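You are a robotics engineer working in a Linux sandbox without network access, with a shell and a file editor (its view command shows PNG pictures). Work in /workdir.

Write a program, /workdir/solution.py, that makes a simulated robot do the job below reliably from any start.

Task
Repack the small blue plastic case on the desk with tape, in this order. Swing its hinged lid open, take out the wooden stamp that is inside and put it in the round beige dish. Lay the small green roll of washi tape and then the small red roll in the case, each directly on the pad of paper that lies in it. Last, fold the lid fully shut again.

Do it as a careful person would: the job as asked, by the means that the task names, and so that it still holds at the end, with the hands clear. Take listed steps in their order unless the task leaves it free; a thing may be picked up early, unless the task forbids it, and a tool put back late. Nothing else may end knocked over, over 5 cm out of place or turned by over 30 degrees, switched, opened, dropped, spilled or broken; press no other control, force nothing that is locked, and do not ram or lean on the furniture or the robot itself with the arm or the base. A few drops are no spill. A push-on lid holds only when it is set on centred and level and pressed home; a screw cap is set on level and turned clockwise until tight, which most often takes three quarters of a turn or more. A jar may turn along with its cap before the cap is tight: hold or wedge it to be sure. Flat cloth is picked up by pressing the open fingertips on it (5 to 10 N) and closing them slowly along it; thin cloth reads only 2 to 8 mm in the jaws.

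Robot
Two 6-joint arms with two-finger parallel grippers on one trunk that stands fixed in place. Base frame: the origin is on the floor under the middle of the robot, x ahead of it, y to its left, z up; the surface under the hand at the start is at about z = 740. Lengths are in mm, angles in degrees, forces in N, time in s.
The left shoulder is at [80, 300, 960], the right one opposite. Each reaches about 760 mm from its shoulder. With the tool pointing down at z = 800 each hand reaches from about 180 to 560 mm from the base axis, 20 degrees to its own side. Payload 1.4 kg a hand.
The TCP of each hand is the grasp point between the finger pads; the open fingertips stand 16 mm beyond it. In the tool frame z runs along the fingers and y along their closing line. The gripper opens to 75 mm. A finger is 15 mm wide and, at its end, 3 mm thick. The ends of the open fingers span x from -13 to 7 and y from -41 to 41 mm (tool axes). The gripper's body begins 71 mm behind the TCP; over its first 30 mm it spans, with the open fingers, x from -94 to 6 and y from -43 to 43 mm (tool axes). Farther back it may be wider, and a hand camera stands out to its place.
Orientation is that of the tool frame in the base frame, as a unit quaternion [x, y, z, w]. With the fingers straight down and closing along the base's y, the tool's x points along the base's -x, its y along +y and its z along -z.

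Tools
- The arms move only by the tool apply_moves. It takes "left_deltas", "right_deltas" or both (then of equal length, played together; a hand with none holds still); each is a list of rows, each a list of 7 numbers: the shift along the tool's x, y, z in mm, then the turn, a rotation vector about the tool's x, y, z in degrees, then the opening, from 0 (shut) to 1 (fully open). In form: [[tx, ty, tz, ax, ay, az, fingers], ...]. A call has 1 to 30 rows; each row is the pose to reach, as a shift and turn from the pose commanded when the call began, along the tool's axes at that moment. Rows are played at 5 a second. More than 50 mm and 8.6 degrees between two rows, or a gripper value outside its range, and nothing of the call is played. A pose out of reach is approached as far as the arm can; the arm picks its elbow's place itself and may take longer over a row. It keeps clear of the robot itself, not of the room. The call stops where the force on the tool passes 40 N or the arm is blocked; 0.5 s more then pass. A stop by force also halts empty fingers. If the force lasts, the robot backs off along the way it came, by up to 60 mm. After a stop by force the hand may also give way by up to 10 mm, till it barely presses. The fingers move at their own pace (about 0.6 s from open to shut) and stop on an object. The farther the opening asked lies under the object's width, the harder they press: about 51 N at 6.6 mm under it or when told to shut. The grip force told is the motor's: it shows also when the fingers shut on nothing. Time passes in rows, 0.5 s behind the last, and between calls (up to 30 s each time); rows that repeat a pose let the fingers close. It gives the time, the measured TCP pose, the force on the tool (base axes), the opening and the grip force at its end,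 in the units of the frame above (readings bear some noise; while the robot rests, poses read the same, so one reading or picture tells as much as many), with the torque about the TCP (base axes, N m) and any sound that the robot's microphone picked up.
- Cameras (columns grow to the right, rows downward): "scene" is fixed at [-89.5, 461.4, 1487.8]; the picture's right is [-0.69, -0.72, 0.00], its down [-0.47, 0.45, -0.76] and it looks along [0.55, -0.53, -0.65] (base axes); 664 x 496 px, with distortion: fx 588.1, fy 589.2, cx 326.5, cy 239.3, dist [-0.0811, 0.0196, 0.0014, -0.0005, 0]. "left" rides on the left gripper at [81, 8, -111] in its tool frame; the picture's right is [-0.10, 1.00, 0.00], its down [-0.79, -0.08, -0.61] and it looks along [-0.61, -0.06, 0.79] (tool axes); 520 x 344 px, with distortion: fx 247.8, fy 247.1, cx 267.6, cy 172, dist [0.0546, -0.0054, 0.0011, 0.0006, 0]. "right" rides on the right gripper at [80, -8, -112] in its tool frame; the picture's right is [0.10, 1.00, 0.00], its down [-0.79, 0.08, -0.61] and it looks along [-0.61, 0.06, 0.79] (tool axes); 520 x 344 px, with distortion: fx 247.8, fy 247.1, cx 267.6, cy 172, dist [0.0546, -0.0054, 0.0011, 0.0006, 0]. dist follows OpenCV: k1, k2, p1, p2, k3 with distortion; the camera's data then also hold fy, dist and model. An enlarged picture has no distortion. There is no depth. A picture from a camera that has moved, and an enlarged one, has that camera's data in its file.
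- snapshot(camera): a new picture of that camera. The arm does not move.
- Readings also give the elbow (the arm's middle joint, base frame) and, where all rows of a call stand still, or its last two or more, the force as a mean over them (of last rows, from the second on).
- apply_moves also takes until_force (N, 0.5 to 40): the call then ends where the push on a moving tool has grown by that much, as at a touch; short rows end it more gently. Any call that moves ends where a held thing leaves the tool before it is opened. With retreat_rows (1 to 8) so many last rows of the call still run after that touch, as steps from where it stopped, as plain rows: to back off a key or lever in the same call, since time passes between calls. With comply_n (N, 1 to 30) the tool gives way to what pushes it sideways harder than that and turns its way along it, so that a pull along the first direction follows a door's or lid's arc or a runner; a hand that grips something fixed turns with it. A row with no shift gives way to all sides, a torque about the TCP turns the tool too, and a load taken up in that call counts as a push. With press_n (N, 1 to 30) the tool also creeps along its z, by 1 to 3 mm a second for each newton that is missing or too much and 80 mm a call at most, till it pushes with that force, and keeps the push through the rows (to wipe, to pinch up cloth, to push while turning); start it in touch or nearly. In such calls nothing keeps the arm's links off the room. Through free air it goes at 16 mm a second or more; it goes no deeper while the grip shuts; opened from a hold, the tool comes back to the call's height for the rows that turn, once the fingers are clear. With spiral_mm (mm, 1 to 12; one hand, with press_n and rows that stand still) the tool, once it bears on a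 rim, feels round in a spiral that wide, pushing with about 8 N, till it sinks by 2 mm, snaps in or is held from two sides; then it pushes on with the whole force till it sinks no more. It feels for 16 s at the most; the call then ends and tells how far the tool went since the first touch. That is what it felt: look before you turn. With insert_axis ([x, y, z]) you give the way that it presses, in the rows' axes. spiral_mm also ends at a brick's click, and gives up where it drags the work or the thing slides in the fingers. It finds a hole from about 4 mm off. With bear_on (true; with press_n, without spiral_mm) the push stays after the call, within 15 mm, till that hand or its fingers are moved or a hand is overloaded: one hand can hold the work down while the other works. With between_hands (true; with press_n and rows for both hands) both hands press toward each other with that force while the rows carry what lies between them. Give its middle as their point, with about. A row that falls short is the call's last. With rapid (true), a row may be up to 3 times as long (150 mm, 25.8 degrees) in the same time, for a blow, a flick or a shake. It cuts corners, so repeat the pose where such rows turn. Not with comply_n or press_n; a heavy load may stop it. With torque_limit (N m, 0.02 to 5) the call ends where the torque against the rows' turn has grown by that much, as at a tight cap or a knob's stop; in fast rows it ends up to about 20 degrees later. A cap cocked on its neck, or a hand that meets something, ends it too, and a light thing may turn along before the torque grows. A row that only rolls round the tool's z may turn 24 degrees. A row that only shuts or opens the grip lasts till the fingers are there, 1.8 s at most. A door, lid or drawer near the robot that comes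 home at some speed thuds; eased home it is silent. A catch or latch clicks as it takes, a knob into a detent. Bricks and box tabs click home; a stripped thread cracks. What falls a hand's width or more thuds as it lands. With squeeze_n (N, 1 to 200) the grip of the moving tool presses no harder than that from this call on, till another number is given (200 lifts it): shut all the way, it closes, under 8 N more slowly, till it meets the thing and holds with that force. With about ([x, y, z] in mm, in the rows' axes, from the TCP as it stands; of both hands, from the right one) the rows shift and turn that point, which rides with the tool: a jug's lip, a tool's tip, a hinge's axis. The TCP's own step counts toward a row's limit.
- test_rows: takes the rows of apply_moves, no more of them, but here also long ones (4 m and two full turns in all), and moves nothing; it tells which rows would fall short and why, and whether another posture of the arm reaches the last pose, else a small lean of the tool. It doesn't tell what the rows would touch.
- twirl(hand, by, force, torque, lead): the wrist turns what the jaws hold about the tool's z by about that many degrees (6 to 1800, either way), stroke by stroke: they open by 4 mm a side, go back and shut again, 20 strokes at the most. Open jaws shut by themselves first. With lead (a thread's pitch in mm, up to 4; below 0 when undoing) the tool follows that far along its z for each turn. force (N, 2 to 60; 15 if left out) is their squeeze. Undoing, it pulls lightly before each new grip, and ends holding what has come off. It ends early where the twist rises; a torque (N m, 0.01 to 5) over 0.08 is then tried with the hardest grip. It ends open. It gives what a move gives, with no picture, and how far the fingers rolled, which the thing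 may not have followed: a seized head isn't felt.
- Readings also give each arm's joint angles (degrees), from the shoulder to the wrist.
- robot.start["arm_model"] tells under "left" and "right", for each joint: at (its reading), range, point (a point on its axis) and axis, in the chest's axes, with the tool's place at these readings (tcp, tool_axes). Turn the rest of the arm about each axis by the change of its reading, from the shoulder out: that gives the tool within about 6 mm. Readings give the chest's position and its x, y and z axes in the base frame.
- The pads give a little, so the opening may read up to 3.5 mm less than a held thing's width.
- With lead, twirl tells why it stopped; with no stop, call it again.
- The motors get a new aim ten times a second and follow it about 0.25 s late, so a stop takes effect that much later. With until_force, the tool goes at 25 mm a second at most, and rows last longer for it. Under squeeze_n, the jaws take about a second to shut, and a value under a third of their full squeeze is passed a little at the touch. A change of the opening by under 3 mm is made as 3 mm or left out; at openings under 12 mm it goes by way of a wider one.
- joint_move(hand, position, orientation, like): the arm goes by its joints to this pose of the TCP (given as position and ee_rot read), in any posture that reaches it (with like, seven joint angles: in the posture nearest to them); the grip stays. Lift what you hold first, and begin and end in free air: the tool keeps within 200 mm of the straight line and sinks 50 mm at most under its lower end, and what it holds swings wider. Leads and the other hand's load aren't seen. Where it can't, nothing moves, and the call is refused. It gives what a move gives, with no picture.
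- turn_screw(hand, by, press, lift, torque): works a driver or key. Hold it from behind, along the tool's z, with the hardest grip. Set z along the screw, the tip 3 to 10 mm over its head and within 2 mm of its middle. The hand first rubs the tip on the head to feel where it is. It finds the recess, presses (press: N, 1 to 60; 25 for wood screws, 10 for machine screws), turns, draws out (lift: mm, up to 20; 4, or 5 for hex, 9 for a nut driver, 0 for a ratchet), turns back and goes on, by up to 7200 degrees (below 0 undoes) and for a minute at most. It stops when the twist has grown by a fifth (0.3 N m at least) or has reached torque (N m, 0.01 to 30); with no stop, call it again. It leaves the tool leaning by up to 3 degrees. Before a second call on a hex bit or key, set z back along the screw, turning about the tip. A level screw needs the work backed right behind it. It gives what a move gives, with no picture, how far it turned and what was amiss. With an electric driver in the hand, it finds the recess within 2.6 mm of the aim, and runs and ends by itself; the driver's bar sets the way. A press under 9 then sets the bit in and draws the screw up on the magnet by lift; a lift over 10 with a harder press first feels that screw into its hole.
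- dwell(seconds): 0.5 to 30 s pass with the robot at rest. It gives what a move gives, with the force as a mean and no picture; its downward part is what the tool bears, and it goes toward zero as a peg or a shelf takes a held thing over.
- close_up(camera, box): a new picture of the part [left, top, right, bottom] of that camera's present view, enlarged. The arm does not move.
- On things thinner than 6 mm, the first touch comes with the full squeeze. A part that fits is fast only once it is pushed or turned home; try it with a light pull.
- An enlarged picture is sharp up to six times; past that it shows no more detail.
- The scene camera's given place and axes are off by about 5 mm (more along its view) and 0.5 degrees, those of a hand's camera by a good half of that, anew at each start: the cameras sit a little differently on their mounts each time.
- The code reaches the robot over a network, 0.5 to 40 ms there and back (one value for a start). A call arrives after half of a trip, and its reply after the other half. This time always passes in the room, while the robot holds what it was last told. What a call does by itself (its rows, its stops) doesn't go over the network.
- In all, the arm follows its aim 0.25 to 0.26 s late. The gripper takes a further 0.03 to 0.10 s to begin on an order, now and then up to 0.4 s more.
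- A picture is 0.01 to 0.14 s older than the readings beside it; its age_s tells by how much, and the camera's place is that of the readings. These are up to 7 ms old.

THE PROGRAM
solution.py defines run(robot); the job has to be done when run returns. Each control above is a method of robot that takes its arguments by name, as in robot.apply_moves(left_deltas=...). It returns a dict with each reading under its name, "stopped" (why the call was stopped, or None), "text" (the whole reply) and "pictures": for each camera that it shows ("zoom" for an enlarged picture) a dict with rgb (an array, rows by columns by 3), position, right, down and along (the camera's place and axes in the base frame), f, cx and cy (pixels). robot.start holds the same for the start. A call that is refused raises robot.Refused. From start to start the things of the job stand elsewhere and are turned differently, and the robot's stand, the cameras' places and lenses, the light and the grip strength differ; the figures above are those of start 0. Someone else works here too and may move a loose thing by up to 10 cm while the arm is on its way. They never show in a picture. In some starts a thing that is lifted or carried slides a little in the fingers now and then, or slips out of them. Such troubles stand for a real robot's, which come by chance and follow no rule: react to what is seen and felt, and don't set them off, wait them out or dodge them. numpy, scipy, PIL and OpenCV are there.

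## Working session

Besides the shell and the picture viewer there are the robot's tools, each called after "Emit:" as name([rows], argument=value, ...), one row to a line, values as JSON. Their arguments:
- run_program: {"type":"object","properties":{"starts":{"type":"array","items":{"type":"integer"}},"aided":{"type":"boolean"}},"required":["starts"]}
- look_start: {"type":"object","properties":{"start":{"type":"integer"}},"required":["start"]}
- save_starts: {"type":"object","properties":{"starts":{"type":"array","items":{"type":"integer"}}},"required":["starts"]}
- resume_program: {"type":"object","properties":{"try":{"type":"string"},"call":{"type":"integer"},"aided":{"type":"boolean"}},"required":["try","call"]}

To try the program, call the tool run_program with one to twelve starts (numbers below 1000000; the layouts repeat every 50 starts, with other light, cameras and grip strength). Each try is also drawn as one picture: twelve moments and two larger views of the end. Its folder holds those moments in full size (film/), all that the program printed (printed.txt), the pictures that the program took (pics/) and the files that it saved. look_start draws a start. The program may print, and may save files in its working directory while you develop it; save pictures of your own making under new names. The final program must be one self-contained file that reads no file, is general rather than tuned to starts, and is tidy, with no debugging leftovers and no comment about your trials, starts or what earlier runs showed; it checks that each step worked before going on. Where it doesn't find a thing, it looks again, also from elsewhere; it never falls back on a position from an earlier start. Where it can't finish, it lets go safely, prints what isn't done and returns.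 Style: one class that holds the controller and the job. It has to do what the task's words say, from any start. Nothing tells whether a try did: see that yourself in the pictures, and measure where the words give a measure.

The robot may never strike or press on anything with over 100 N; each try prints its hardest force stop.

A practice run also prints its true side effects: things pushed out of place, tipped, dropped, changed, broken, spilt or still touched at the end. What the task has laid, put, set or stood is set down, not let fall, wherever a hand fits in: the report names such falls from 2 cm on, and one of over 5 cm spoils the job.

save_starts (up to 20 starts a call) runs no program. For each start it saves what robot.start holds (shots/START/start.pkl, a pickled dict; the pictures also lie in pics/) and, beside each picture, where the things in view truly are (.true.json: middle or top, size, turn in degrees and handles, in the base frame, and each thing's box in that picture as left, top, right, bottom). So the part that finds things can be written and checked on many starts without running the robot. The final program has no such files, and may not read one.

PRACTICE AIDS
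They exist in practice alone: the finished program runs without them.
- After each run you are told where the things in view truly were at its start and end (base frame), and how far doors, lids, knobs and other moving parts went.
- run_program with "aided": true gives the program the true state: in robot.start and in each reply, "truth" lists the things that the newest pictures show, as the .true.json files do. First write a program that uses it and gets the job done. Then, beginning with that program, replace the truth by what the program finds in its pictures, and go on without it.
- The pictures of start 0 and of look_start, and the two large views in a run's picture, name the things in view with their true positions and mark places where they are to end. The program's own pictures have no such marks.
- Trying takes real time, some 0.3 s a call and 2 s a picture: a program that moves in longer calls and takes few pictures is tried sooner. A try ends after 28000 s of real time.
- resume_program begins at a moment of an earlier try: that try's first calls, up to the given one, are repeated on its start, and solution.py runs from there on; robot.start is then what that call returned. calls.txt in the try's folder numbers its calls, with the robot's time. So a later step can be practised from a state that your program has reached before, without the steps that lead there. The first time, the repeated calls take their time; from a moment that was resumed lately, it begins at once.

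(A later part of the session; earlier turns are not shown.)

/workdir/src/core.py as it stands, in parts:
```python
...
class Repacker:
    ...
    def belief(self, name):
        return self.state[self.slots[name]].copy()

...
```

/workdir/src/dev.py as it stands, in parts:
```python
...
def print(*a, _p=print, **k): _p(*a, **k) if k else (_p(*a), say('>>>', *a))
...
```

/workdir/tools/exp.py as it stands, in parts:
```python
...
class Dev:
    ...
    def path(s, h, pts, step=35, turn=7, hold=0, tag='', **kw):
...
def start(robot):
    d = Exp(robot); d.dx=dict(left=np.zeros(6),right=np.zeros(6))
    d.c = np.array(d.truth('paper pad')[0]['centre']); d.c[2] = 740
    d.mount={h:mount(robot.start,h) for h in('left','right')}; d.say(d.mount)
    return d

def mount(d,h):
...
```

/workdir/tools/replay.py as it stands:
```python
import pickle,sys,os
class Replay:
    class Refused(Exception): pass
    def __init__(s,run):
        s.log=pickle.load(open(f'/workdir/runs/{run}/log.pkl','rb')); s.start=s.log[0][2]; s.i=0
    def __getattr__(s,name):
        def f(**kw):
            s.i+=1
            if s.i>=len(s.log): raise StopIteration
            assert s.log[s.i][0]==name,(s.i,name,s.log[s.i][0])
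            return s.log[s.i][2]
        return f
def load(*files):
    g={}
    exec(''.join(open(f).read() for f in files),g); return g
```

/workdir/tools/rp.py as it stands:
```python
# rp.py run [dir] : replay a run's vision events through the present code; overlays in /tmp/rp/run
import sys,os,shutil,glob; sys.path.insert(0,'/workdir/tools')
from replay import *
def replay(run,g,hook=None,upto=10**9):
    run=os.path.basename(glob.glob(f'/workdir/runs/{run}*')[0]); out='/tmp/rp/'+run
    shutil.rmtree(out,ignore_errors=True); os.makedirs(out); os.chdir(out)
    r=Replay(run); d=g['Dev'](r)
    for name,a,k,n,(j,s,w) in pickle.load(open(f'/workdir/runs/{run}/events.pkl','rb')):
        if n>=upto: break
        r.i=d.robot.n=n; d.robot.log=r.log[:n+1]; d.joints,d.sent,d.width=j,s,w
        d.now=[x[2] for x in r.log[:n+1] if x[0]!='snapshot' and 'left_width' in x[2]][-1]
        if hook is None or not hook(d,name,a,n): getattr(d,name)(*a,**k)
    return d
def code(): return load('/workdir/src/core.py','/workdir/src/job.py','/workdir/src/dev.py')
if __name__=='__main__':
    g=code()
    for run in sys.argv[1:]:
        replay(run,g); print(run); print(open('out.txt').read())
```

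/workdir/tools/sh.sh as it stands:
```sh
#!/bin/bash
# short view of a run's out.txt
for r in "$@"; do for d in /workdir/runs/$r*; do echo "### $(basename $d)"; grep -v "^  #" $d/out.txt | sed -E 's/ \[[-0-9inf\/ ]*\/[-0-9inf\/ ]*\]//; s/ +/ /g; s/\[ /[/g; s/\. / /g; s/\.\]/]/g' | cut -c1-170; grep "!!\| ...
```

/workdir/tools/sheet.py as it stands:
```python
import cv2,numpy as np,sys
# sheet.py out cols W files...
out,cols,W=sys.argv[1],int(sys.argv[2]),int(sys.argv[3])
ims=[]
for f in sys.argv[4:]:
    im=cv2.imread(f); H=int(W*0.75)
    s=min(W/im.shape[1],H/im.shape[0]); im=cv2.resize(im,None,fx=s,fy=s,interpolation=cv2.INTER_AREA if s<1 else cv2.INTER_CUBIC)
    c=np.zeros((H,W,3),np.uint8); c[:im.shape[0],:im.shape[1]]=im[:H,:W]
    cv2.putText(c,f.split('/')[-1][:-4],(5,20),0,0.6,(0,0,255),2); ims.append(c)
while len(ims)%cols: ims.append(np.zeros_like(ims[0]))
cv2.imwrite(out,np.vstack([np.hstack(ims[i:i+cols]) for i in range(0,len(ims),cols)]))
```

View /workdir/runs/040_start21/film.png

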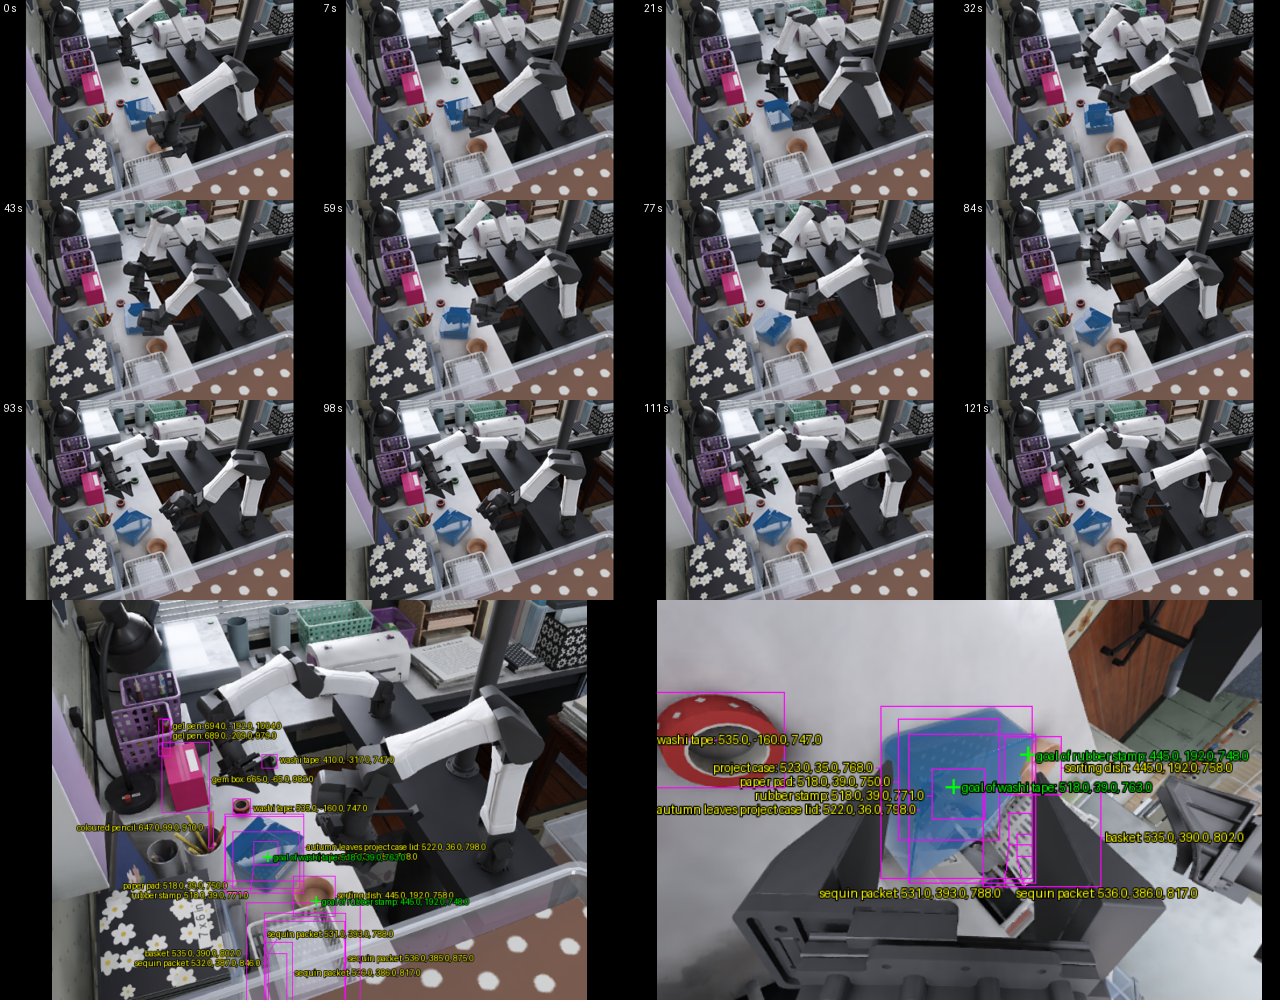

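```bash
cd /workdir; grep " see " runs/040_start21/out.txt | head -6 | sed -E 's/ +/ /g' | cut -c1-200; cat > /tmp/h1.py <<'EOF'
import sys; sys.path.insert(0,'/workdir/tools')
from rp import *
g=code()
def hook(d,name,a,n):
    getattr(d,name)(*a)
    if name=='see': print(n,a,'L',d.state[d.slots['left']],'R',d.state[d.slots['right']],'sd case',np.sqrt(np.diag(d.cover))[d.slots['case']])
    return True
import numpy as np
d=replay('040_start21',g,hook,15)
print(d.mount['left'][0],d.rough_mount['left'],d.mount['right'][0],d.rough_mount['right'])
EOF
python /tmp/h1.py; cd runs/040_start21; python ../../tools/sheet.py /workdir/view/s.jpg 3 520 v005* v007* v009* v011* v013* v014*
```

```text
#5 see l case ok 0.66>0.85 [40/41 159/161 155/158 155/158 155/158 155/158 155/158 38/39 147/148 143/146 143/146 143/146 143/146 143/146] [483.4 -33.7 740. -1. 0. -0. ] dpiv [23.4 -4.9 0. ] dtab [23.5 
#7 see l case ok 0.92>0.94 [117/117 117/117 116/116 115/116 117/117 116/116 116/117 103/103 103/103 103/104 101/101 102/103 102/103 103/104] [485.4 -37.7 740. -1.1 0. -0. ] dpiv [25.4 -9.1 0. ] dtab [
#9 see r case ok 0.80>0.84 [51/55 51/56 55/56 47/48 55/56 55/56 43/44 52/56 55/60 56/57 47/48 56/57 56/57 43/45] [503.6 -15.9 740. 1.5 0. 2.6] dpiv [43.6 15.9 0. ] dtab [43.9 12.1 6.7] lid -0.0
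#11 see r case ok 0.95>0.96 [36/40 36/39 76/76 70/71 59/60 77/77 76/77 36/39 36/39 93/94 89/89 71/72 93/94 94/94] [459.1 -25.1 740. 1.7 -0. -0. ] dpiv [-0.9 7.1 0. ] dtab [-0.8 2.6 0. ] lid -0.0
#13 see l case ok 0.87>0.85 [21/21 21/21 116/117 116/116 116/117 116/116 116/117 13/13 8/10 104/104 104/104 104/104 104/104 104/104] [500.5 -21.5 740. 1.1 -0. -0. ] dpiv [40.5 9.9 -0. ] dtab [40.6 7.1
#14 see r case ok 0.93>0.94 [32/33 38/50 97/97 68/68 97/97 97/97 97/97 29/30 43/55 85/86 61/62 85/86 85/86 85/86] [451. -24.5 740. 1.5 -0. -0. ] dpiv [-9. 7.3 0. ] dtab [-9. 3.5 0. ] lid -0.0
4 ('left', 'case') L [ 0.3 -0.2 -1.2 -3.6  0.1  0.7  0.   0.   0.   0.1 -0.1 -0. ] R [0. 0. 0. 0. 0. 0. 0. 0. 0. 0. 0. 0.] sd case [10.5 13.2  0.3  2.4  0.   0. ]
6 ('left', 'case') L [ 0.1  0.2 -1.6 -4.1 -0.4  0.2  0.  -0.   0.   0.  -0.   0. ] R [0. 0. 0. 0. 0. 0. 0. 0. 0. 0. 0. 0.] sd case [10.  12.3  0.3  1.8  0.   0. ]
8 ('right', 'case') L [-2.8  0.3 -1.9 -3.9 -0.4  0.  -0.   0.   0.   0.  -0.  -0. ] R [ 1.4 -2.5  1.   1.   3.  -2.8  0.  -0.  -0.   0.1 -0.1 -0.1] sd case [5.  6.7 0.3 1.1 0.  0. ]
10 ('right', 'case') L [-2.5  0.3 -1.9 -3.9 -0.4 -0.1 -0.   0.   0.   0.  -0.  -0. ] R [ 1.6 -2.7  1.1  2.   2.8 -1.9  0.  -0.  -0.   0.1 -0.2 -0. ] sd case [5.5 5.5 0.3 1.1 0.  0. ]
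12 ('left', 'case') L [-2.4  0.3 -1.9 -3.9 -0.4 -0.1 -0.   0.   0.   0.  -0.  -0. ] R [ 1.5 -2.7  1.1  2.   2.8 -1.9  0.  -0.  -0.   0.1 -0.2 -0. ] sd case [4.4 6.2 0.3 1.1 0.  0. ]
13 ('right', 'case') L [-2.4  0.3 -1.9 -3.8 -0.4 -0.1 -0.   0.   0.   0.   0.  -0. ] R [ 1.5 -2.6  1.2  2.1  2.7 -1.8  0.  -0.  -0.   0.1 -0.2 -0. ] sd case [5.5 5.2 0.3 1.  0.  0. ]
[  79.2    8.5 -109.9] [  79.7    7.8 -111.8] [  83.    -5.9 -112.6] [  79.1   -7.9 -111.9]
```

View /workdir/view/s.jpg

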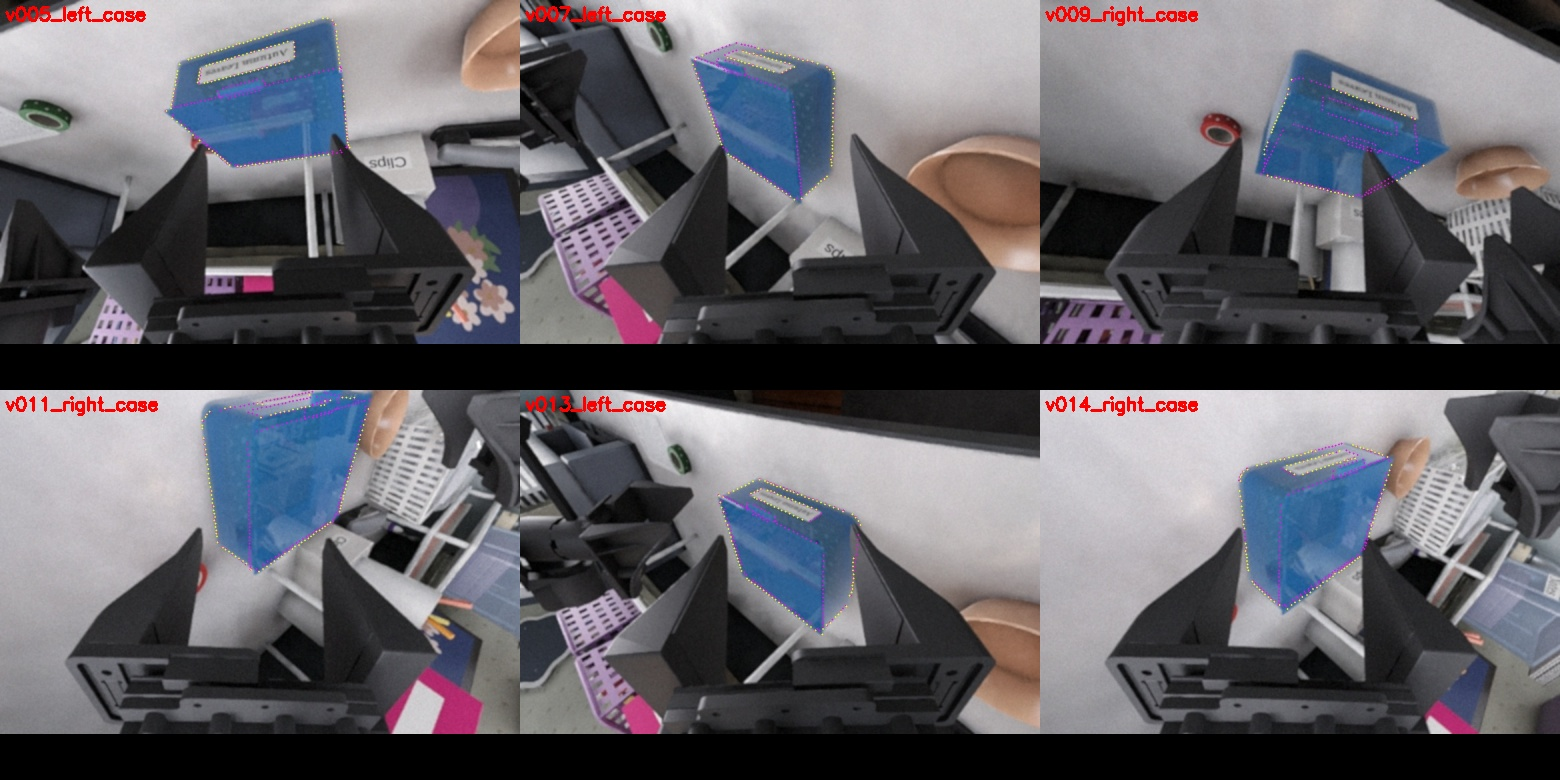

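```bash
cd /workdir; sed -n '/== stow left stamp/,$p' runs/040_start18/out.txt | sed -E 's/ \[[-0-9inf\/ ]*\/[-0-9inf\/ ]*\]//; s/ +/ /g; s/\[ /[/g; s/\. / /g; s/\.\]/]/g' | cut -c1-175 | head -70
```

```text
== stow left stamp
== pick left stamp
== sight left stamp
#67 spy stamp ok 0.82 [490.3 71.7 756 24 ] d [-4.7 -0.3 0 ] yaw 178.0 tilt 0
 #68 139.8 l tcp [391.5 101.2 889.6] err [-0.6 -0.1 -0.9] defl 3 F [-3.5, 3.4, -1.1] w 74.9 0.0
#69 see l case ok 0.98>0.99 [449.3 72.5 740 -1.8 -0 90.5] dpiv [-5.7 0.2 -0 ] dtab [-3.5 0.1 -0 ] lid 89.6
#70 see l stamp ok 0.89>0.88 [492.3 70.4 755.9 -2.3] d [-2.7 -1.6 -0.1] yaw 178.0 tilt 0
 #71 144.5 l tcp [467 71.6 841.3] err [0.4 0.1 0.8] defl 4 F [-3.8, 1.5, -0.7] w 74.9 0.1
#72 see l stamp ok 0.88>0.89 [493.1 71.6 756 -2.3] d [-1.9 -0.4 0 ] yaw 178.0 tilt 0
 #73 146.6 l tcp [476.2 72.6 802.7] err [0.1 0.3 -1.3] defl 3 F [-1.7, 0.6, 2.0] w 56.0 0.0
#74 see l stamp ok 0.88>0.89 [493.8 71.5 755.9 -2.1] d [-1.2 -0.5 -0.1] yaw 178.0 tilt 0
 #75 148.3 l tcp [482.9 71.6 787.3] err [-1.9 -0.3 -1.6] defl 4 F [-3.6, 2.6, 1.5] w 56.0 0.1
 #76 149.3 l tcp [486.3 70.9 789.2] err [1.5 -1 0.3] defl 10 F [-1.3, 0.1, -1.9] w 56.0 0.1
 #77 150.7 l tcp [487 70 778.6] err [2.2 -1.8 1.7] defl 7 F [1.2, -0.3, 1.7] w 56.0 0.1
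 #78 153.2 l tcp [485.5 71.1 776.1] err [0.7 -0.7 -0.8] defl 5 F [0.9, -0.2, 1.9] w 35.5 15.1
== sight left dish
#81 spy dish ok 0.96 [491 275.7 740 0 ] d [6 1.7 0 ] yaw 81.0 tilt 0
 #82 156.3 l tcp [455.5 72.8 838.3] err defl 0 F [0.1, -0.5, 0.7] w 0.6 0.1 STOP !!stopped in row 5 (left hand): the held thing left the tool; the commanded pose is now the me
>>> Trying to put the stamp in the dish: stopped in row 5 (left hand): the held thing left the tool; the commanded pose is now the measured one
== back_off
== stow left stamp
== sight left dish
 #83 160.4 l tcp [470.3 276.8 833.2] err [-0.7 -0 -1.8] defl 4 F [-0.7, 0.3, 1.3] w 74.9 0.2
#84 see l dish ok 0.90>0.93 [483.4 274.5 740 -0 ] d [-1.6 0.5 -0 ] yaw 81.0 tilt 0
== pick left stamp
== sight left stamp
 #85 164.8 l tcp [392.7 102.8 892 ] err [0.1 2 1.5] defl 5 F [-2.8, 1.5, -0.8] w 74.9 0.0
#86 see l case ok 0.98>0.99 [450 72.9 740 -1.2 -0 90.8] dpiv [-5 1.4 0 ] dtab [-6 1.3 0 ] lid 91.4
#87 see l stamp ok 0.91>0.89 [493.9 71.6 756.1 -2.2] d [-2.1 -1.4 0.1] yaw 177.0 tilt 0
 #88 169.7 l tcp [467.5 70.6 841.3] err [-0.7 -2 0.6] defl 5 F [-4.2, 2.0, 0.2] w 74.9 0.1
#89 see l stamp ok 0.91>0.90 [494.4 72 756.1 -1.9] d [-1.6 -1 0.1] yaw 177.0 tilt 0
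 #90 171.8 l tcp [476.4 71.9 803.1] err [-1 -0.7 -0.9] defl 3 F [-2.4, 1.7, 2.2] w 55.7 0.1
#91 see l stamp ok 0.89>0.90 [494.7 72.2 756.1 -2 ] d [-1.3 -0.8 0.1] yaw 177.0 tilt 0
 #92 173.6 l tcp [484.4 72 788.7] err [-1.3 -0.5 -0.4] defl 4 F [-3.4, 2.1, 1.0] w 55.7 0.0
 #93 174.9 l tcp [486.6 71 778.3] err [0.9 -1.5 1.2] defl 7 F [-0.7, -0.7, 1.5] w 55.7 0.2
 #94 177.5 l tcp [484.7 71.9 777 ] err [-1 -0.6 -0.1] defl 5 F [-1.9, 0.0, 1.7] w 35.5 14.3
== sight left dish
 #95 179.0 l tcp [478.6 70.5 843.5] err defl 0 F [-2.2, 2.6, 0.0] w 23.7 0.1 STOP !!stopped in row 4 (left hand): the held thing left the tool; the commanded pose is now the m
>>> Trying to put the stamp in the dish: stopped in row 4 (left hand): the held thing left the tool; the commanded pose is now the measured one
== back_off
== stow left stamp
== sight left dish
 #96 183.4 l tcp [460.7 278.6 832 ] err [-1.3 1.6 -3 ] defl 3 F [-3.2, 0.0, 0.5] w 0.0 0.0
#97 see l dish ok 0.91>0.93 [481.8 275.8 739.9 -0 ] d [-3.2 1.8 -0.1] yaw 81.0 tilt 0
 #98 185.9 l tcp [460.4 277.2 828.6] err [-1.2 1.4 -3.3] defl 4 F [-0.5, 1.5, 0.6] w 74.9 0.0
#99 see l dish ok 0.95>0.95 [482.2 275.3 739.9 -0 ] d [-2.8 1.3 -0.1] yaw 81.0 tilt 0
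== put left
 #100 187.8 l tcp [480.1 278.2 793.7] err [7.9 3 7.9] defl 13 F [-1.4, -0.7, 4.8] w 74.9 0.0
 #101 188.8 l tcp [481.2 277.3 794 ] err [9 2 8.3] defl 24 F [0.5, 1.4, 5.7] w 74.9 0.2
 #102 189.7 l tcp [481.7 277.2 794.3] err [9.5 2 8.6] defl 32 F [-0.5, 1.6, 7.2] w 74.9 0.5
 #103 192.1 l tcp [492.6 273.8 785.6] err [20.4 -1.5 19.9] defl 44 F [0.6, -0.2, 6.9] w 73.9 0.0
>>> Trying to put the stamp in the dish: something is in the way of setting down
== back_off
 #104 194.3 l tcp [489.2 270.6 836 ] err [-3.3 -3.2 -4 ] defl 11 F [1.0, 0.7, -2.6] w 73.9 0.0
== stow left stamp
== sight left dish
 #105 196.6 l tcp [462.7 275.9 833 ] err [0.4 -0.5 -2 ] defl 4 F [0.1, -1.3, 0.9] w 73.9 0.0
#106 see l dish ok 0.69>0.68 [501.7 284.5 739.9 -0 ] d [39.7 11.5 -27.1] yaw 73.0 tilt 26
== pick left stamp
== sight left stamp
 #107 200.8 l tcp [391.5 102.4 889.2] err [-1.1 1.7 -1.4] defl 3 F [-3.3, 2.1, -1.2] w 73.9 0.0
#108 see l case ok 0.99>0.99 [450.5 73 740.1 -1.1 -0 90.9] dpiv [-4.5 1.6 0.1] dtab [-6.1 1.6 0 ] lid 91.6
#109 see l stamp FAIL 0.45>0.17 [495.3 72.1 756.4 -2.1] d [2.3 -3.9 0.4] yaw 174.0 tilt 0
 #110 205.8 l tcp [408 320.6 909.5] err [0.3 1 -0.5] defl 2 F [4.1, -0.2, -0.3] w 73.9 0.0
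#111 see l stamp ok 0.89>0.90 [493.2 80.4 755.9 -18.9] d [0.2 4.4 -0.1] yaw 174.0 tilt 0
 #112 209.6 l tcp [391.7 101.4 889.1] err [-0.8 0.8 -1.5] defl 3 F [-4.0, 2.7, -1.9] w 73.9 0.0
#113 see l case ok 0.97>0.99 [450.5 72.8 740.1 -1 -0 91.2] dpiv [-4.5 1.5 0.1] dtab [-5.4 1.5 0 ] lid 91.6
#114 see l stamp FAIL 0.31>0.20 [492.3 80.9 755.9 -19.2] d [-0.7 4.9 -0.1] yaw 174.0 tilt 0
 #115 214.2 l tcp [477.4 244.3 907.1] err [-0.4 0.9 -2.9] defl 1 F [-3.9, 0.0, -1.4] w 73.9 0.0
#116 see l stamp ok 0.87>0.88 [493.7 78.7 755.9 -15.5] d [0.7 2.7 -0.1] yaw 174.0 tilt 0
```

```bash
cd /workdir; sed -n '/== stow right red/,$p' runs/040_start2/out.txt | sed -E 's/ \[[-0-9inf\/ ]*\/[-0-9inf\/ ]*\]//; s/ +/ /g; s/\[ /[/g; s/\. / /g; s/\.\]/]/g' | cut -c1-175 | head -48
```

```text
== stow right red
== pick right red
== sight right red
#126 spy red ok 0.82 [461.3 -97.1 740 0 ] d [0.3 18.9 0 ] yaw -127.0 tilt 0
 #127 226.5 r tcp [441.1 -107.7 833.4] err [-2.4 -1.5 -1.6] defl 4 F [-0.7, -1.0, 1.1] w 75.0 0.2
#128 see r red ok 0.88>0.93 [467.8 -128.6 740 -0 ] d [6.8 -12.6 -0 ] yaw -127.0 tilt 0
 #129 231.2 r tcp [453.7 -149.7 791.3] err [-3.2 -2.3 -0.3] defl 5 F [0.8, 0.9, 2.2] w 75.0 0.0
#130 see r red ok 0.90>0.91 [466.8 -129.1 740 -0 ] d [5.8 -13.1 -0 ] yaw -127.0 tilt 0
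 #131 233.1 r tcp [460.6 -142.6 784 ] err [0.2 -2.2 -0.9] defl 4 F [-1.9, -0.8, 2.2] w 69.0 0.0
#132 see r red ok 0.91>0.90 [465.6 -128.6 740 0 ] d [4.6 -12.6 -0 ] yaw -127.0 tilt 0
 #133 234.8 r tcp [461.2 -133.9 767.9] err [-1.9 -0.9 -2 ] defl 4 F [-2.9, -1.9, 1.7] w 69.0 0.0
 #134 235.7 r tcp [464.1 -132.3 769.9] err [0.9 0.7 -0.1] defl 8 F [1.7, -0.2, -2.4] w 69.0 0.1
 #135 237.1 r tcp [463.9 -132.1 759.2] err [0.7 0.8 1.2] defl 4 F [-0.3, -0.8, 1.1] w 69.0 0.1
 #136 239.6 r tcp [465.2 -132.1 758.7] err [2.1 0.9 0.7] defl 4 F [-1.7, -0.9, 1.1] w 46.7 15.2
 #137 245.4 r tcp [424.4 -3.4 840.7] err [1.1 0.8 -0.3] defl 3 F [-3.2, -3.1, 0.3] w 46.7 15.2
#138 see r case ok 0.68>0.10 [410.9 13.6 740.1 1 0 92.1] dpiv [6.9 -14.2 0.1] dtab [-79.8 -18.1 33 ] lid 128.3
== put right
 #139 247.7 r tcp [432 -6.8 793.9] err [-1.1 -1.3 -0.9] defl 7 F [-0.2, 0.7, 1.6] w 46.7 14.9
 #140 250.0 r tcp [430.6 -7.7 774.9] err [-2.5 -2.2 0.1] defl 12 F [-1.6, -0.2, 3.5] w 46.7 15.6
 #141 251.2 r tcp [429.6 -6.7 774.3] err [-3.5 -1.2 -0.5] defl 12 F [1.2, 1.3, 2.2] w 55.7 0.0
 #142 252.7 r tcp [430.4 -5.5 802.4] err [0.6 -0.6 -1.1] defl 8 F [-0.3, -0.9, -2.9] w 55.7 0.0
 #143 254.0 r tcp [418 -2.9 853.1] err [-1.9 0.5 -1.6] defl 9 F [0.0, -1.0, -2.0] w 55.7 0.1
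 #144 257.8 r tcp [353 -14.8 891.4] err [0.1 -0.7 0.8] defl 3 F [-3.9, -4.1, -1.3] w 74.6 0.1
#145 see r case ok 0.77>0.69 [410.7 13.2 740.1 1.1 0 92.1] dpiv [6.7 -14.4 0.1] dtab [-79.8 -18.3 33 ] lid 128.3
#145 in_case red ok [433.1 -10.3 756.1 0 ] off berth [-2.9 -4.1] d [5.1 -13.3 0.1] yaw 164.0 tilt 0
 #146 262.7 r tcp [357.4 -260.3 926.6] err [0.7 -0.3 1 ] defl 2 F [3.1, 1.6, 1.4] w 74.6 0.0
== shut_lid
 #147 264.2 r tcp [355.4 -260.8 926 ] err [-1.3 -0.8 0.3] defl 1 F [2.6, 0.6, 0.9] w 74.6 0.1
 #148 267.9 l tcp [350.2 39.3 889.3] err [-1.5 0.5 -1.3] defl 2 F [-3.0, 3.1, 0.3] w 74.6 0.2
#149 see l case ok 0.88>0.69 [411.8 13 740.1 0.5 0 92.5] dpiv [7.8 -15.5 0.1] dtab [-77.7 -19.4 32.9] lid 128.3
== lower_lid left
 #150 272.4 l tcp [472.3 41.7 973.2] err [-1.5 0.5 2.7] defl 7 F [-0.7, -0.6, 2.0] w 55.6 0.0
 #151 274.4 l tcp [489.6 14.1 937.4] err [-0.9 0.5 -1.7] defl 4 F [-3.1, 1.5, -1.2] w 55.6 0.2
 #152 276.7 l tcp [491.5 12.7 938.7] err [1 -0.9 -0.4] defl 2 F [-2.2, 1.7, 0.3] w 30.1 0.2
 #153 281.4 l tcp [338.8 14.7 832.2] err [-1.6 2.3 -1.2] defl 4 F [0.8, 0.8, 1.1] w 30.1 0.0
 #154 284.2 l tcp [311.7 16.3 837.2] err [-1.7 1.1 -1.7] defl 4 F [1.8, -3.2, -2.6] w 38.2 0.1
 #155 288.9 l tcp [352.5 39 890.2] err [-0.6 -0.1 -0.4] defl 2 F [-1.9, 1.7, -0.8] w 75.0 0.1
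#156 see l case FAIL 0.60>0.34 [411.8 13 740.1 0.5 0 2.6] dpiv [7.8 -15.5 0.1] dtab [-233 -20.6 -107.2] lid 128.3
#159 spy case ok 0.63 [417.1 57.7 740 -23.5 90 2.6] dpiv [57.5 -22 -59 ] dtab [-28.4 -29.1 -26.2] lid 128.3
 #160 295.6 l tcp [491.3 38.5 862.5] err [-36.7 -8.9 8.4] defl 35 F [0.7, -4.5, 5.5] w 74.5 0.0
#161 see l case ok 0.78>0.78 [373.5 36.5 740 -1 91.7 2.6] dpiv [24.4 4.3 -60.6] dtab [-56.5 1.1 -28.1] lid 128.5
#164 spy case ok 0.67 [406.5 64.5 740 -13 90 2.6] dpiv [87.3 -29 -59 ] dtab [-32.2 -13.7 15.8] lid 150.1
 #165 302.2 l tcp [536.7 79.9 844.4] err [-5 3.5 -15 ] defl 10 F [5.7, -3.0, 0.3] w 75.0 0.0
#166 see l case ok 0.80>0.72 [518.2 38.6 740 -10.9 -0 2.6] dpiv [150.9 -43 0 ] dtab [-127.3 2 -54.3] lid 154.7
#169 spy case ok 0.71 [542.2 53.8 740 -67.9 -0 2.6] dpiv [131.3 -80.9 0 ] dtab [-57.4 73 -54.3] lid 154.9
>>> Trying to shut the lid: the case is not to be seen
== back_off
== shut_lid
```

```bash
cd /workdir; tools/sh.sh 040_start2 | sed -n '1,/stow right red/p' | cut -c1-150 | grep -v "^==" | awk 'NR<8 || NR>14'; grep -n -B3 -A12 "left the tool" runs/037_start7/out.txt | sed -E 's/ \[[-0-9inf\/ ]*\/[-0-9inf\/ ]*\]//; s/ +/ /g; s/\[ /[/g; s/\. / /g; s/\.\]/]/g' | cut -c1-170 | head -18; cd runs/040_start2;  python ../../tools/sheet.py /workdir/view/s.jpg 3 520 v128* v130* v132* v138* v145* v149*
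```

```text
### 040_start2
#3 spy case ok 0.94 [411.5 37.6 740 1.6 0 0 ] dpiv [1.5 19.6 0 ] dtab [1.6 15.5 0 ] lid -0.0
#5 see l case ok 0.73>0.85 [428.9 26.3 740 2 0 0 ] dpiv [18.9 8.8 -0 ] dtab [19 3.6 -0 ] lid -0.0
#7 see l case ok 0.87>0.93 [430.9 17.5 740 0.1 0 0 ] dpiv [20.9 -2.3 0 ] dtab [20.9 -2.6 0 ] lid -0.0
#9 see r case ok 0.83>0.82 [414.9 1.4 740 -4 0 0 ] dpiv [4.8 -23.7 0 ] dtab [5.1 -13.3 0 ] lid -0.0
#11 see r case ok 0.85>0.93 [418.5 5 740 -2.7 0 0 ] dpiv [8.5 -18.4 0 ] dtab [8.6 -11.5 0 ] lid -0.0
#13 see l case ok 0.93>0.83 [418 5.1 740 -2.4 0 0 ] dpiv [7.9 -17.9 0 ] dtab [8.1 -11.6 0 ] lid -0.0
#44 see r case ok 0.74>0.74 [248.6 -0 740 1.2 90.1 2.6] dpiv [7.6 -16.4 -0.1] dtab [8.6 -17.3 -0.3] lid 2.6
#51 see l case ok 0.91>0.91 [404.9 5.7 740 -0.2 -0 2.6] dpiv [8.9 -22.6 -0 ] dtab [8.1 -14 -0.3] lid 2.6
#52 see r case ok 0.90>0.80 [405.8 6 740 0.1 0 2.6] dpiv [9.8 -21.8 -0 ] dtab [9 -14.2 -0.3] lid 2.6
#55 see l case ok 0.78>0.75 [405.2 6 740 0.5 0 2.6] dpiv [9.2 -21.4 -0 ] dtab [8.4 -14.7 -0.3] lid 2.6
#67 see l case ok 0.93>0.74 [408.2 10.3 740 -0.1 0 92.1] dpiv [7.2 -17.8 -0 ] dtab [8.7 -17.8 -0.1] lid 91.4
#71 spy stamp ok 0.84 [442 13.1 756 24 ] d [-0 -11.9 0 ] yaw -177.0 tilt 0
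#73 see l case ok 0.98>0.97 [408 10.5 740 -0.1 0 92.4] dpiv [7 -17.7 -0 ] dtab [9.1 -17.7 -0.2] lid 91.4
#74 see l stamp ok 0.90>0.88 [451.2 7.9 755.9 -2 ] d [9.2 -17.1 -0.1] yaw -177.0 tilt 0
#76 see l stamp ok 0.89>0.90 [451.8 8.7 755.9 -0.4] d [9.8 -16.3 -0.1] yaw -177.0 tilt 0
#78 see l stamp ok 0.90>0.88 [452.3 8 755.9 -0.1] d [10.3 -17 -0.1] yaw -177.0 tilt 0
#84 spy dish ok 0.79 [561.8 0.6 740 0 ] d [120.8 -185.4 0 ] yaw -174.0 tilt 0
#86 see l dish FAIL 0.88>0.22 [561.8 0.6 740 0 ] d [120.8 -185.4 0 ] yaw -174.0 tilt 0
#88 see l dish ok 0.87>0.88 [460.8 170.7 740 0 ] d [19.8 -15.3 -0 ] yaw -174.0 tilt 0
#90 see l dish ok 0.83>0.82 [459.5 168.8 740 0 ] d [18.5 -17.2 -0 ] yaw -174.0 tilt 0
#92 see l dish ok 0.88>0.86 [459.2 168.7 740 0 ] d [18.2 -17.3 -0 ] yaw -174.0 tilt 0
#100 see l dish ok 0.93>0.93 [459.4 169.2 740 0 ] d [18.4 -17.8 -0 ] yaw -174.0 tilt 0
#104 spy green ok 0.70 [310.2 -253.1 740 0 ] d [0.2 19.9 0 ] yaw -173.0 tilt 0
#106 see r green ok 0.51>0.54 [307.9 -286.9 740 -0 ] d [-2.1 -13.9 -0 ] yaw -173.0 tilt 0
#108 see r green ok 0.81>0.79 [308.7 -286.7 740 -0 ] d [-1.3 -13.7 -0 ] yaw -173.0 tilt 0
#110 see r green ok 0.79>0.80 [309.8 -286.9 740 -0 ] d [-0.2 -13.9 -0 ] yaw -173.0 tilt 0
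#115 see r case ok 0.70>0.48 [411 12.9 740 0.7 0 92.3] dpiv [7 -14.2 0 ] dtab [-79 -19.1 32.9] lid 128.3
#122 see r case ok 0.78>0.48 [411.5 13.3 740 1.2 0 92.4] dpiv [7.5 -14.2 0 ] dtab [-78.4 -18.1 32.9] lid 128.3
#122 in_case green ok [395.1 35 756 0 ] off berth [-1.9 -3 ] d [8.1 -12 0 ] yaw -91.0 tilt 0
125- #99 140.7 l tcp [486.8 -28.1 789.3] err [-1.6 -0.2 0.4] defl 5 F [-3.3, 3.1, 0.9] w 55.9 0.1
126- #100 142.0 l tcp [489.3 -29.2 779.8] err [0.9 -1.3 3 ] defl 10 F [-0.9, -0.4, 2.5] w 55.9 0.0
127- #101 144.6 l tcp [487.6 -28.6 776.5] err [-0.8 -0.7 -0.4] defl 7 F [-0.6, 1.1, 1.5] w 35.6 15.5
128: #102 147.4 l tcp [443.3 -27.8 840.1] err defl 0 F [-2.0, 3.0, -0.8] w 7.8 0.1 STOP !!stopped in row 5 (left hand): the held thing left the tool; the commanded pose i
129-#103 see l dish FAIL 0.56>0.00 [352.3 305 740 0 ] d [-13.7 -4 0 ] yaw -75.0 tilt 0
130- #104 153.0 l tcp [344.5 298.6 809.5] err [-0.9 -0.6 -0.5] defl 2 F [1.3, -2.5, 0.4] w 0.0 0.0
131-#105 see l dish ok 0.84>0.89 [367.7 313.2 740 -0 ] d [1.7 4.2 -0 ] yaw -75.0 tilt 0
132-== put left
133- #106 155.5 l tcp [353.3 311.8 775 ] err [-5.4 -1.4 -4 ] defl 3 F [-1.3, -0.2, 2.0] w 0.0 0.0
134- #107 156.5 l tcp [360.7 313.2 780.5] err [1.9 -0 1.5] defl 7 F [0.2, -0.8, -3.1] w 0.0 0.0
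135- #108 157.4 l tcp [358.3 314.3 778.1] err [-0.5 1.1 -0.9] defl 4 F [0.4, 0.7, 2.9] w 0.0 0.0
136- #109 159.6 l tcp [354.5 314.1 762.3] err [-4.2 0.9 -2.6] defl 7 F [-0.5, -0.5, 3.9] w 0.0 0.1
137- #110 161.1 l tcp [359.2 314.1 764.8] err [0.5 0.9 -0.2] defl 11 F [-0.6, -0.6, 2.0] w 52.0 0.1
138- #111 162.7 l tcp [351.9 314.1 794.9] err [-1.5 0.9 -1 ] defl 4 F [2.1, 0.8, -4.4] w 52.0 0.0
139- #112 164.3 l tcp [338.4 314 853.1] err [-0.3 0.8 0.8] defl 5 F [1.2, -0.9, -2.0] w 52.0 0.1
140-#113 see l dish ok 0.76>0.75 [361 316.1 740 -0 ] d [2 5.1 -0 ] yaw -73.0 tilt 0
```

View /workdir/view/s.jpg

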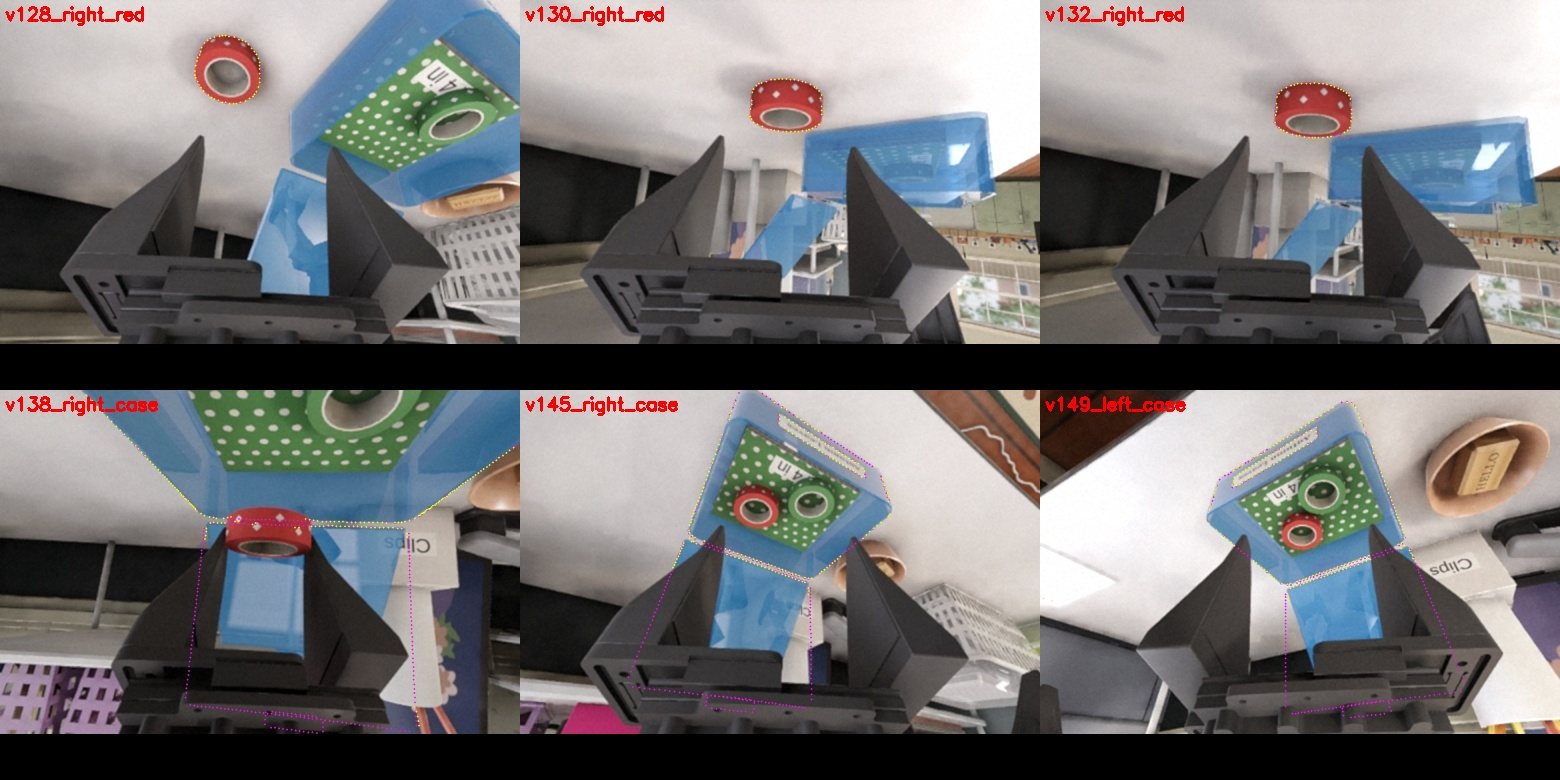

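```bash
cd /workdir; sed -n 76,84p runs/040_start18/calls.txt | cut -c1-200; cat > solution.py <<'EOF'
import numpy as np
from scipy.spatial.transform import Rotation
def run(robot):
    R = Rotation.from_quat(robot.start['left_ee_rot']).as_matrix()
    def st():
        r = robot.snapshot(camera='left')
        return [(t['centre'], t['tilt']) for t in r['truth'] if 'stamp' in t['name']]
    print(st())
    for i in range(8):
        r = robot.apply_moves(left_deltas=[[*(R.T @ [0, 0, 9]), 0, 0, 0, 0]])
        print(r['left_position'], r['left_width'], r['left_grip_force'], r['stopped'], st())
EOF
```

```text
76 149.3 s apply_moves
77 150.7 s apply_moves
78 153.2 s apply_moves
79 153.2 s snapshot
80 153.3 s snapshot
81 153.4 s snapshot
82 156.3 s apply_moves
83 160.4 s apply_moves
84 160.5 s snapshot
```

Emit:
resume_program(try="040_start18", call=78, aided=true)

```text
start 18: the program ran to its end; ended at 161 s after 17 calls; force stops 0; side effects: none; picture: runs/041_start18/film.png
truly, at the start (base frame, mm): autumn leaves project case lid middle [459.0, 70.0, 798.0], turned to -0.0 degrees (shut 0.0, open 170.0); rubber stamp middle [460.0, 70.0, 771.0], turned -180.0 degrees; sorting dish middle [485.0, 274.0, 758.0], turned 81.0 degrees; washi tape middle [433.0, -56.0, 747.0], turned -54.0 degrees; paper pad middle [460.0, 70.0, 750.0], turned -90.0 degrees; washi tape middle [555.0, -144.0, 747.0], turned 126.0 degrees; class card middle [400.0, -330.0, 741.0], turned -180.0 degrees; sequin packet middle [536.0, 485.0, 875.0], turned 179.0 degrees; sequin packet middle [532.0, 487.0, 846.0], turned 180.0 degrees; sequin packet middle [536.0, 486.0, 817.0], turned 178.0 degrees; basket middle [535.0, 490.0, 802.0], turned -90.0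 degrees; sequin packet middle [531.0, 493.0, 788.0], turned -179.0 degrees; stapler arm middle [635.0, 339.0, 781.0], turned to -0.0 degrees (shut 0.0, open 9.0); sequin packet middle [532.0, 489.0, 759.0], turned -178.0 degrees; coloured pencil middle [648.0, 214.0, 910.0], turned -176.0 degrees; coloured pencil middle [646.0, 198.0, 910.0], turned -117.0 degrees
truly, at the end (base frame, mm): autumn leaves project case lid middle [530.0, 70.0, 870.0], turned to 91.4 degrees (shut 0.0, open 170.0); rubber stamp middle [491.0, 78.0, 771.0], turned 177.0 degrees; sorting dish middle [485.0, 274.0, 758.0], turned 81.0 degrees; washi tape middle [433.0, -56.0, 747.0], turned -54.0 degrees; paper pad middle [465.0, 72.0, 750.0], turned -92.0 degrees; washi tape middle [555.0, -144.0, 747.0], turned 126.0 degrees; project case middle [455.0, 73.0, 768.0], turned -92.0 degrees; clips carton middle [660.0, 200.0, 785.0], turned -90.0 degrees; coloured pencil middle [646.0, 198.0, 910.0], turned -117.0 degrees; coloured pencil middle [658.0, 190.0, 910.0], turned -56.0 degrees; pen cup middle [660.0, 205.0, 890.0], turned 180.0 degrees; coloured pencil middle [648.0, 214.0, 910.0], turned -176.0 degrees; class card middle [400.0, -330.0, 741.0], turned -180.0 degrees; coloured pencil middle [672.0, 196.0, 910.0], turned 4.0 degrees; gem box middle [665.0, 35.0, 982.0], turned -90.0 degrees; coloured pencil middle [662.0, 220.0, 910.0], turned 124.0 degrees
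truly, parts that move: autumn leaves project case lid turns from 0 (shut) to 170 (open) degrees: -0 at the start, -0 to 103.8 on the way, 91.4 at the end; stapler arm turns from 0 (shut) to 9 (open) degrees: -0 at the start, -0 to -0 on the way, -0 at the end
[([496.0, 72.0, 771.0], 0)]
[490.4, 66.3, 782.8] 35.5 14.6 None [([495.0, 73.0, 771.0], 0)]
[486.4, 69.9, 788.0] 35.5 14.7 None [([490.0, 76.0, 776.0], 2)]
[484.8, 70.1, 795.4] 35.5 15.0 None [([489.0, 77.0, 783.0], 2)]
[485.6, 70.4, 804.3] 36.2 0.0 None [([491.0, 77.0, 771.0], 0)]
[486.4, 69.8, 813.7] 20.2 0.0 stopped in row 1 (left hand): the held thing left the tool; the commanded pose is now the measured one [([491.0, 78.0, 771.0], 0)]
[483.3, 72.3, 813.8] 0.0 8.2 None [([491.0, 78.0, 771.0], 0)]
[484.2, 71.0, 824.8] 0.0 7.9 None [([491.0, 78.0, 771.0], 0)]
[483.7, 71.1, 832.9] 0.0 7.5 None [([491.0, 78.0, 771.0], 0)]
```

```bash
cd /workdir; nproc; cat > tools/stress1.py <<'EOF'
# stress the survey's fits: replay the first views with wrong prior arm errors
import sys,os,glob,pickle; sys.path.insert(0,'/workdir/tools')
os.environ['OMP_NUM_THREADS']=os.environ['OPENBLAS_NUM_THREADS']='1'
from replay import *
import numpy as np, cv2
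cv2.setNumThreads(1)
from multiprocessing import Pool
g=load('/workdir/src/core.py','/workdir/src/job.py')
def one(a):
    run,seed,sig=a
    r=Replay(run); d=g['Repacker'](r); rng=np.random.default_rng(seed); hits=[]
    tr=d.track; best=[]
    def track(*a): o=tr(*a); best.append(o[:2]); return o
    d.track=track
    for h in ('left','right'): d.state[d.slots[h][:6]]=rng.normal(0,sig,6)*(seed>0)
    pl=[]
    for name,a,k,n,(j,s,w) in pickle.load(open(f'/workdir/runs/{run}/events.pkl','rb'))[:7]:
        r.i=n; d.joints,d.sent,d.width=j,s,w; best.clear()
        ok=getattr(d,name)(*a,**k)
        if name=='see': hits.append(int(max(best)[1])*(1 if ok else -1) if best else 0); pl.append(d.belief('case')[:2])
    return run,seed,hits,np.linalg.norm(pl[-1]-pl[-2])
if __name__=='__main__':
    runs=[os.path.basename(p) for p in sorted(glob.glob('/workdir/runs/039*')+glob.glob('/workdir/runs/040*'))]
    N=int(sys.argv[1]); sig=float(sys.argv[2])
    R=Pool(os.cpu_count()).map(one,[(r,s,sig) for r in runs for s in range(N)],1)
    bad=0
    for run in runs:
        L=[x for x in R if x[0]==run]; top=np.max([x[2] for x in L],0)
        out=[f"s{x[1]}:{x[2]} d{x[3]:.0f}" for x in L if (np.array(x[2])<0.85*top).any() or x[3]>6]; bad+=len(out)
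        print(run,top,*out)
    print('bad',bad,'of',len(R))
EOF
time python tools/stress1.py 4 1.2
```

```text
2
039_start0 [152 101 132 117 110 120] s2:[120, 99, 132, 117, 110, 120] d1 s3:[-57, 101, 123, 115, 109, 118] d1
039_start19 [139 122 144 127 123 126] s3:[139, 122, 122, 119, 122, 124] d1
039_start7 [141 112 134 108 120 114] s2:[-55, 110, 133, 108, 120, 113] d2 s3:[114, 111, 126, 97, 119, 111] d1
040_start1 [134 106 135 111 111 117] s2:[83, 92, 135, 111, 104, 117] d1
040_start18 [127  94 123 119 112 124] s0:[103, 91, 116, 118, 112, 124] d1
040_start2 [133 103 145 107 109 125]
040_start20 [142 118 132 102 125 120] s2:[78, 115, 131, 102, 125, 118] d2 s3:[104, 113, 123, 101, 125, 116] d1
040_start21 [163 117 144 102 116 125] s0:[161, 116, 57, 94, 116, 97] d50
040_start27 [142 127 140 126 129 138] s2:[76, 124, 140, 125, 129, 137] d1 s3:[79, 127, 134, 126, 128, 136] d1
040_start4 [132 112 133 107 109 118] s0:[129, 111, 107, 107, 109, 115] d1 s3:[100, 111, 130, 107, 109, 118] d1
040_start5 [138 113 134 107 115 125]
bad 14 of 44
real	2m56.686s
user	5m45.947s
sys	0m2.800s
```

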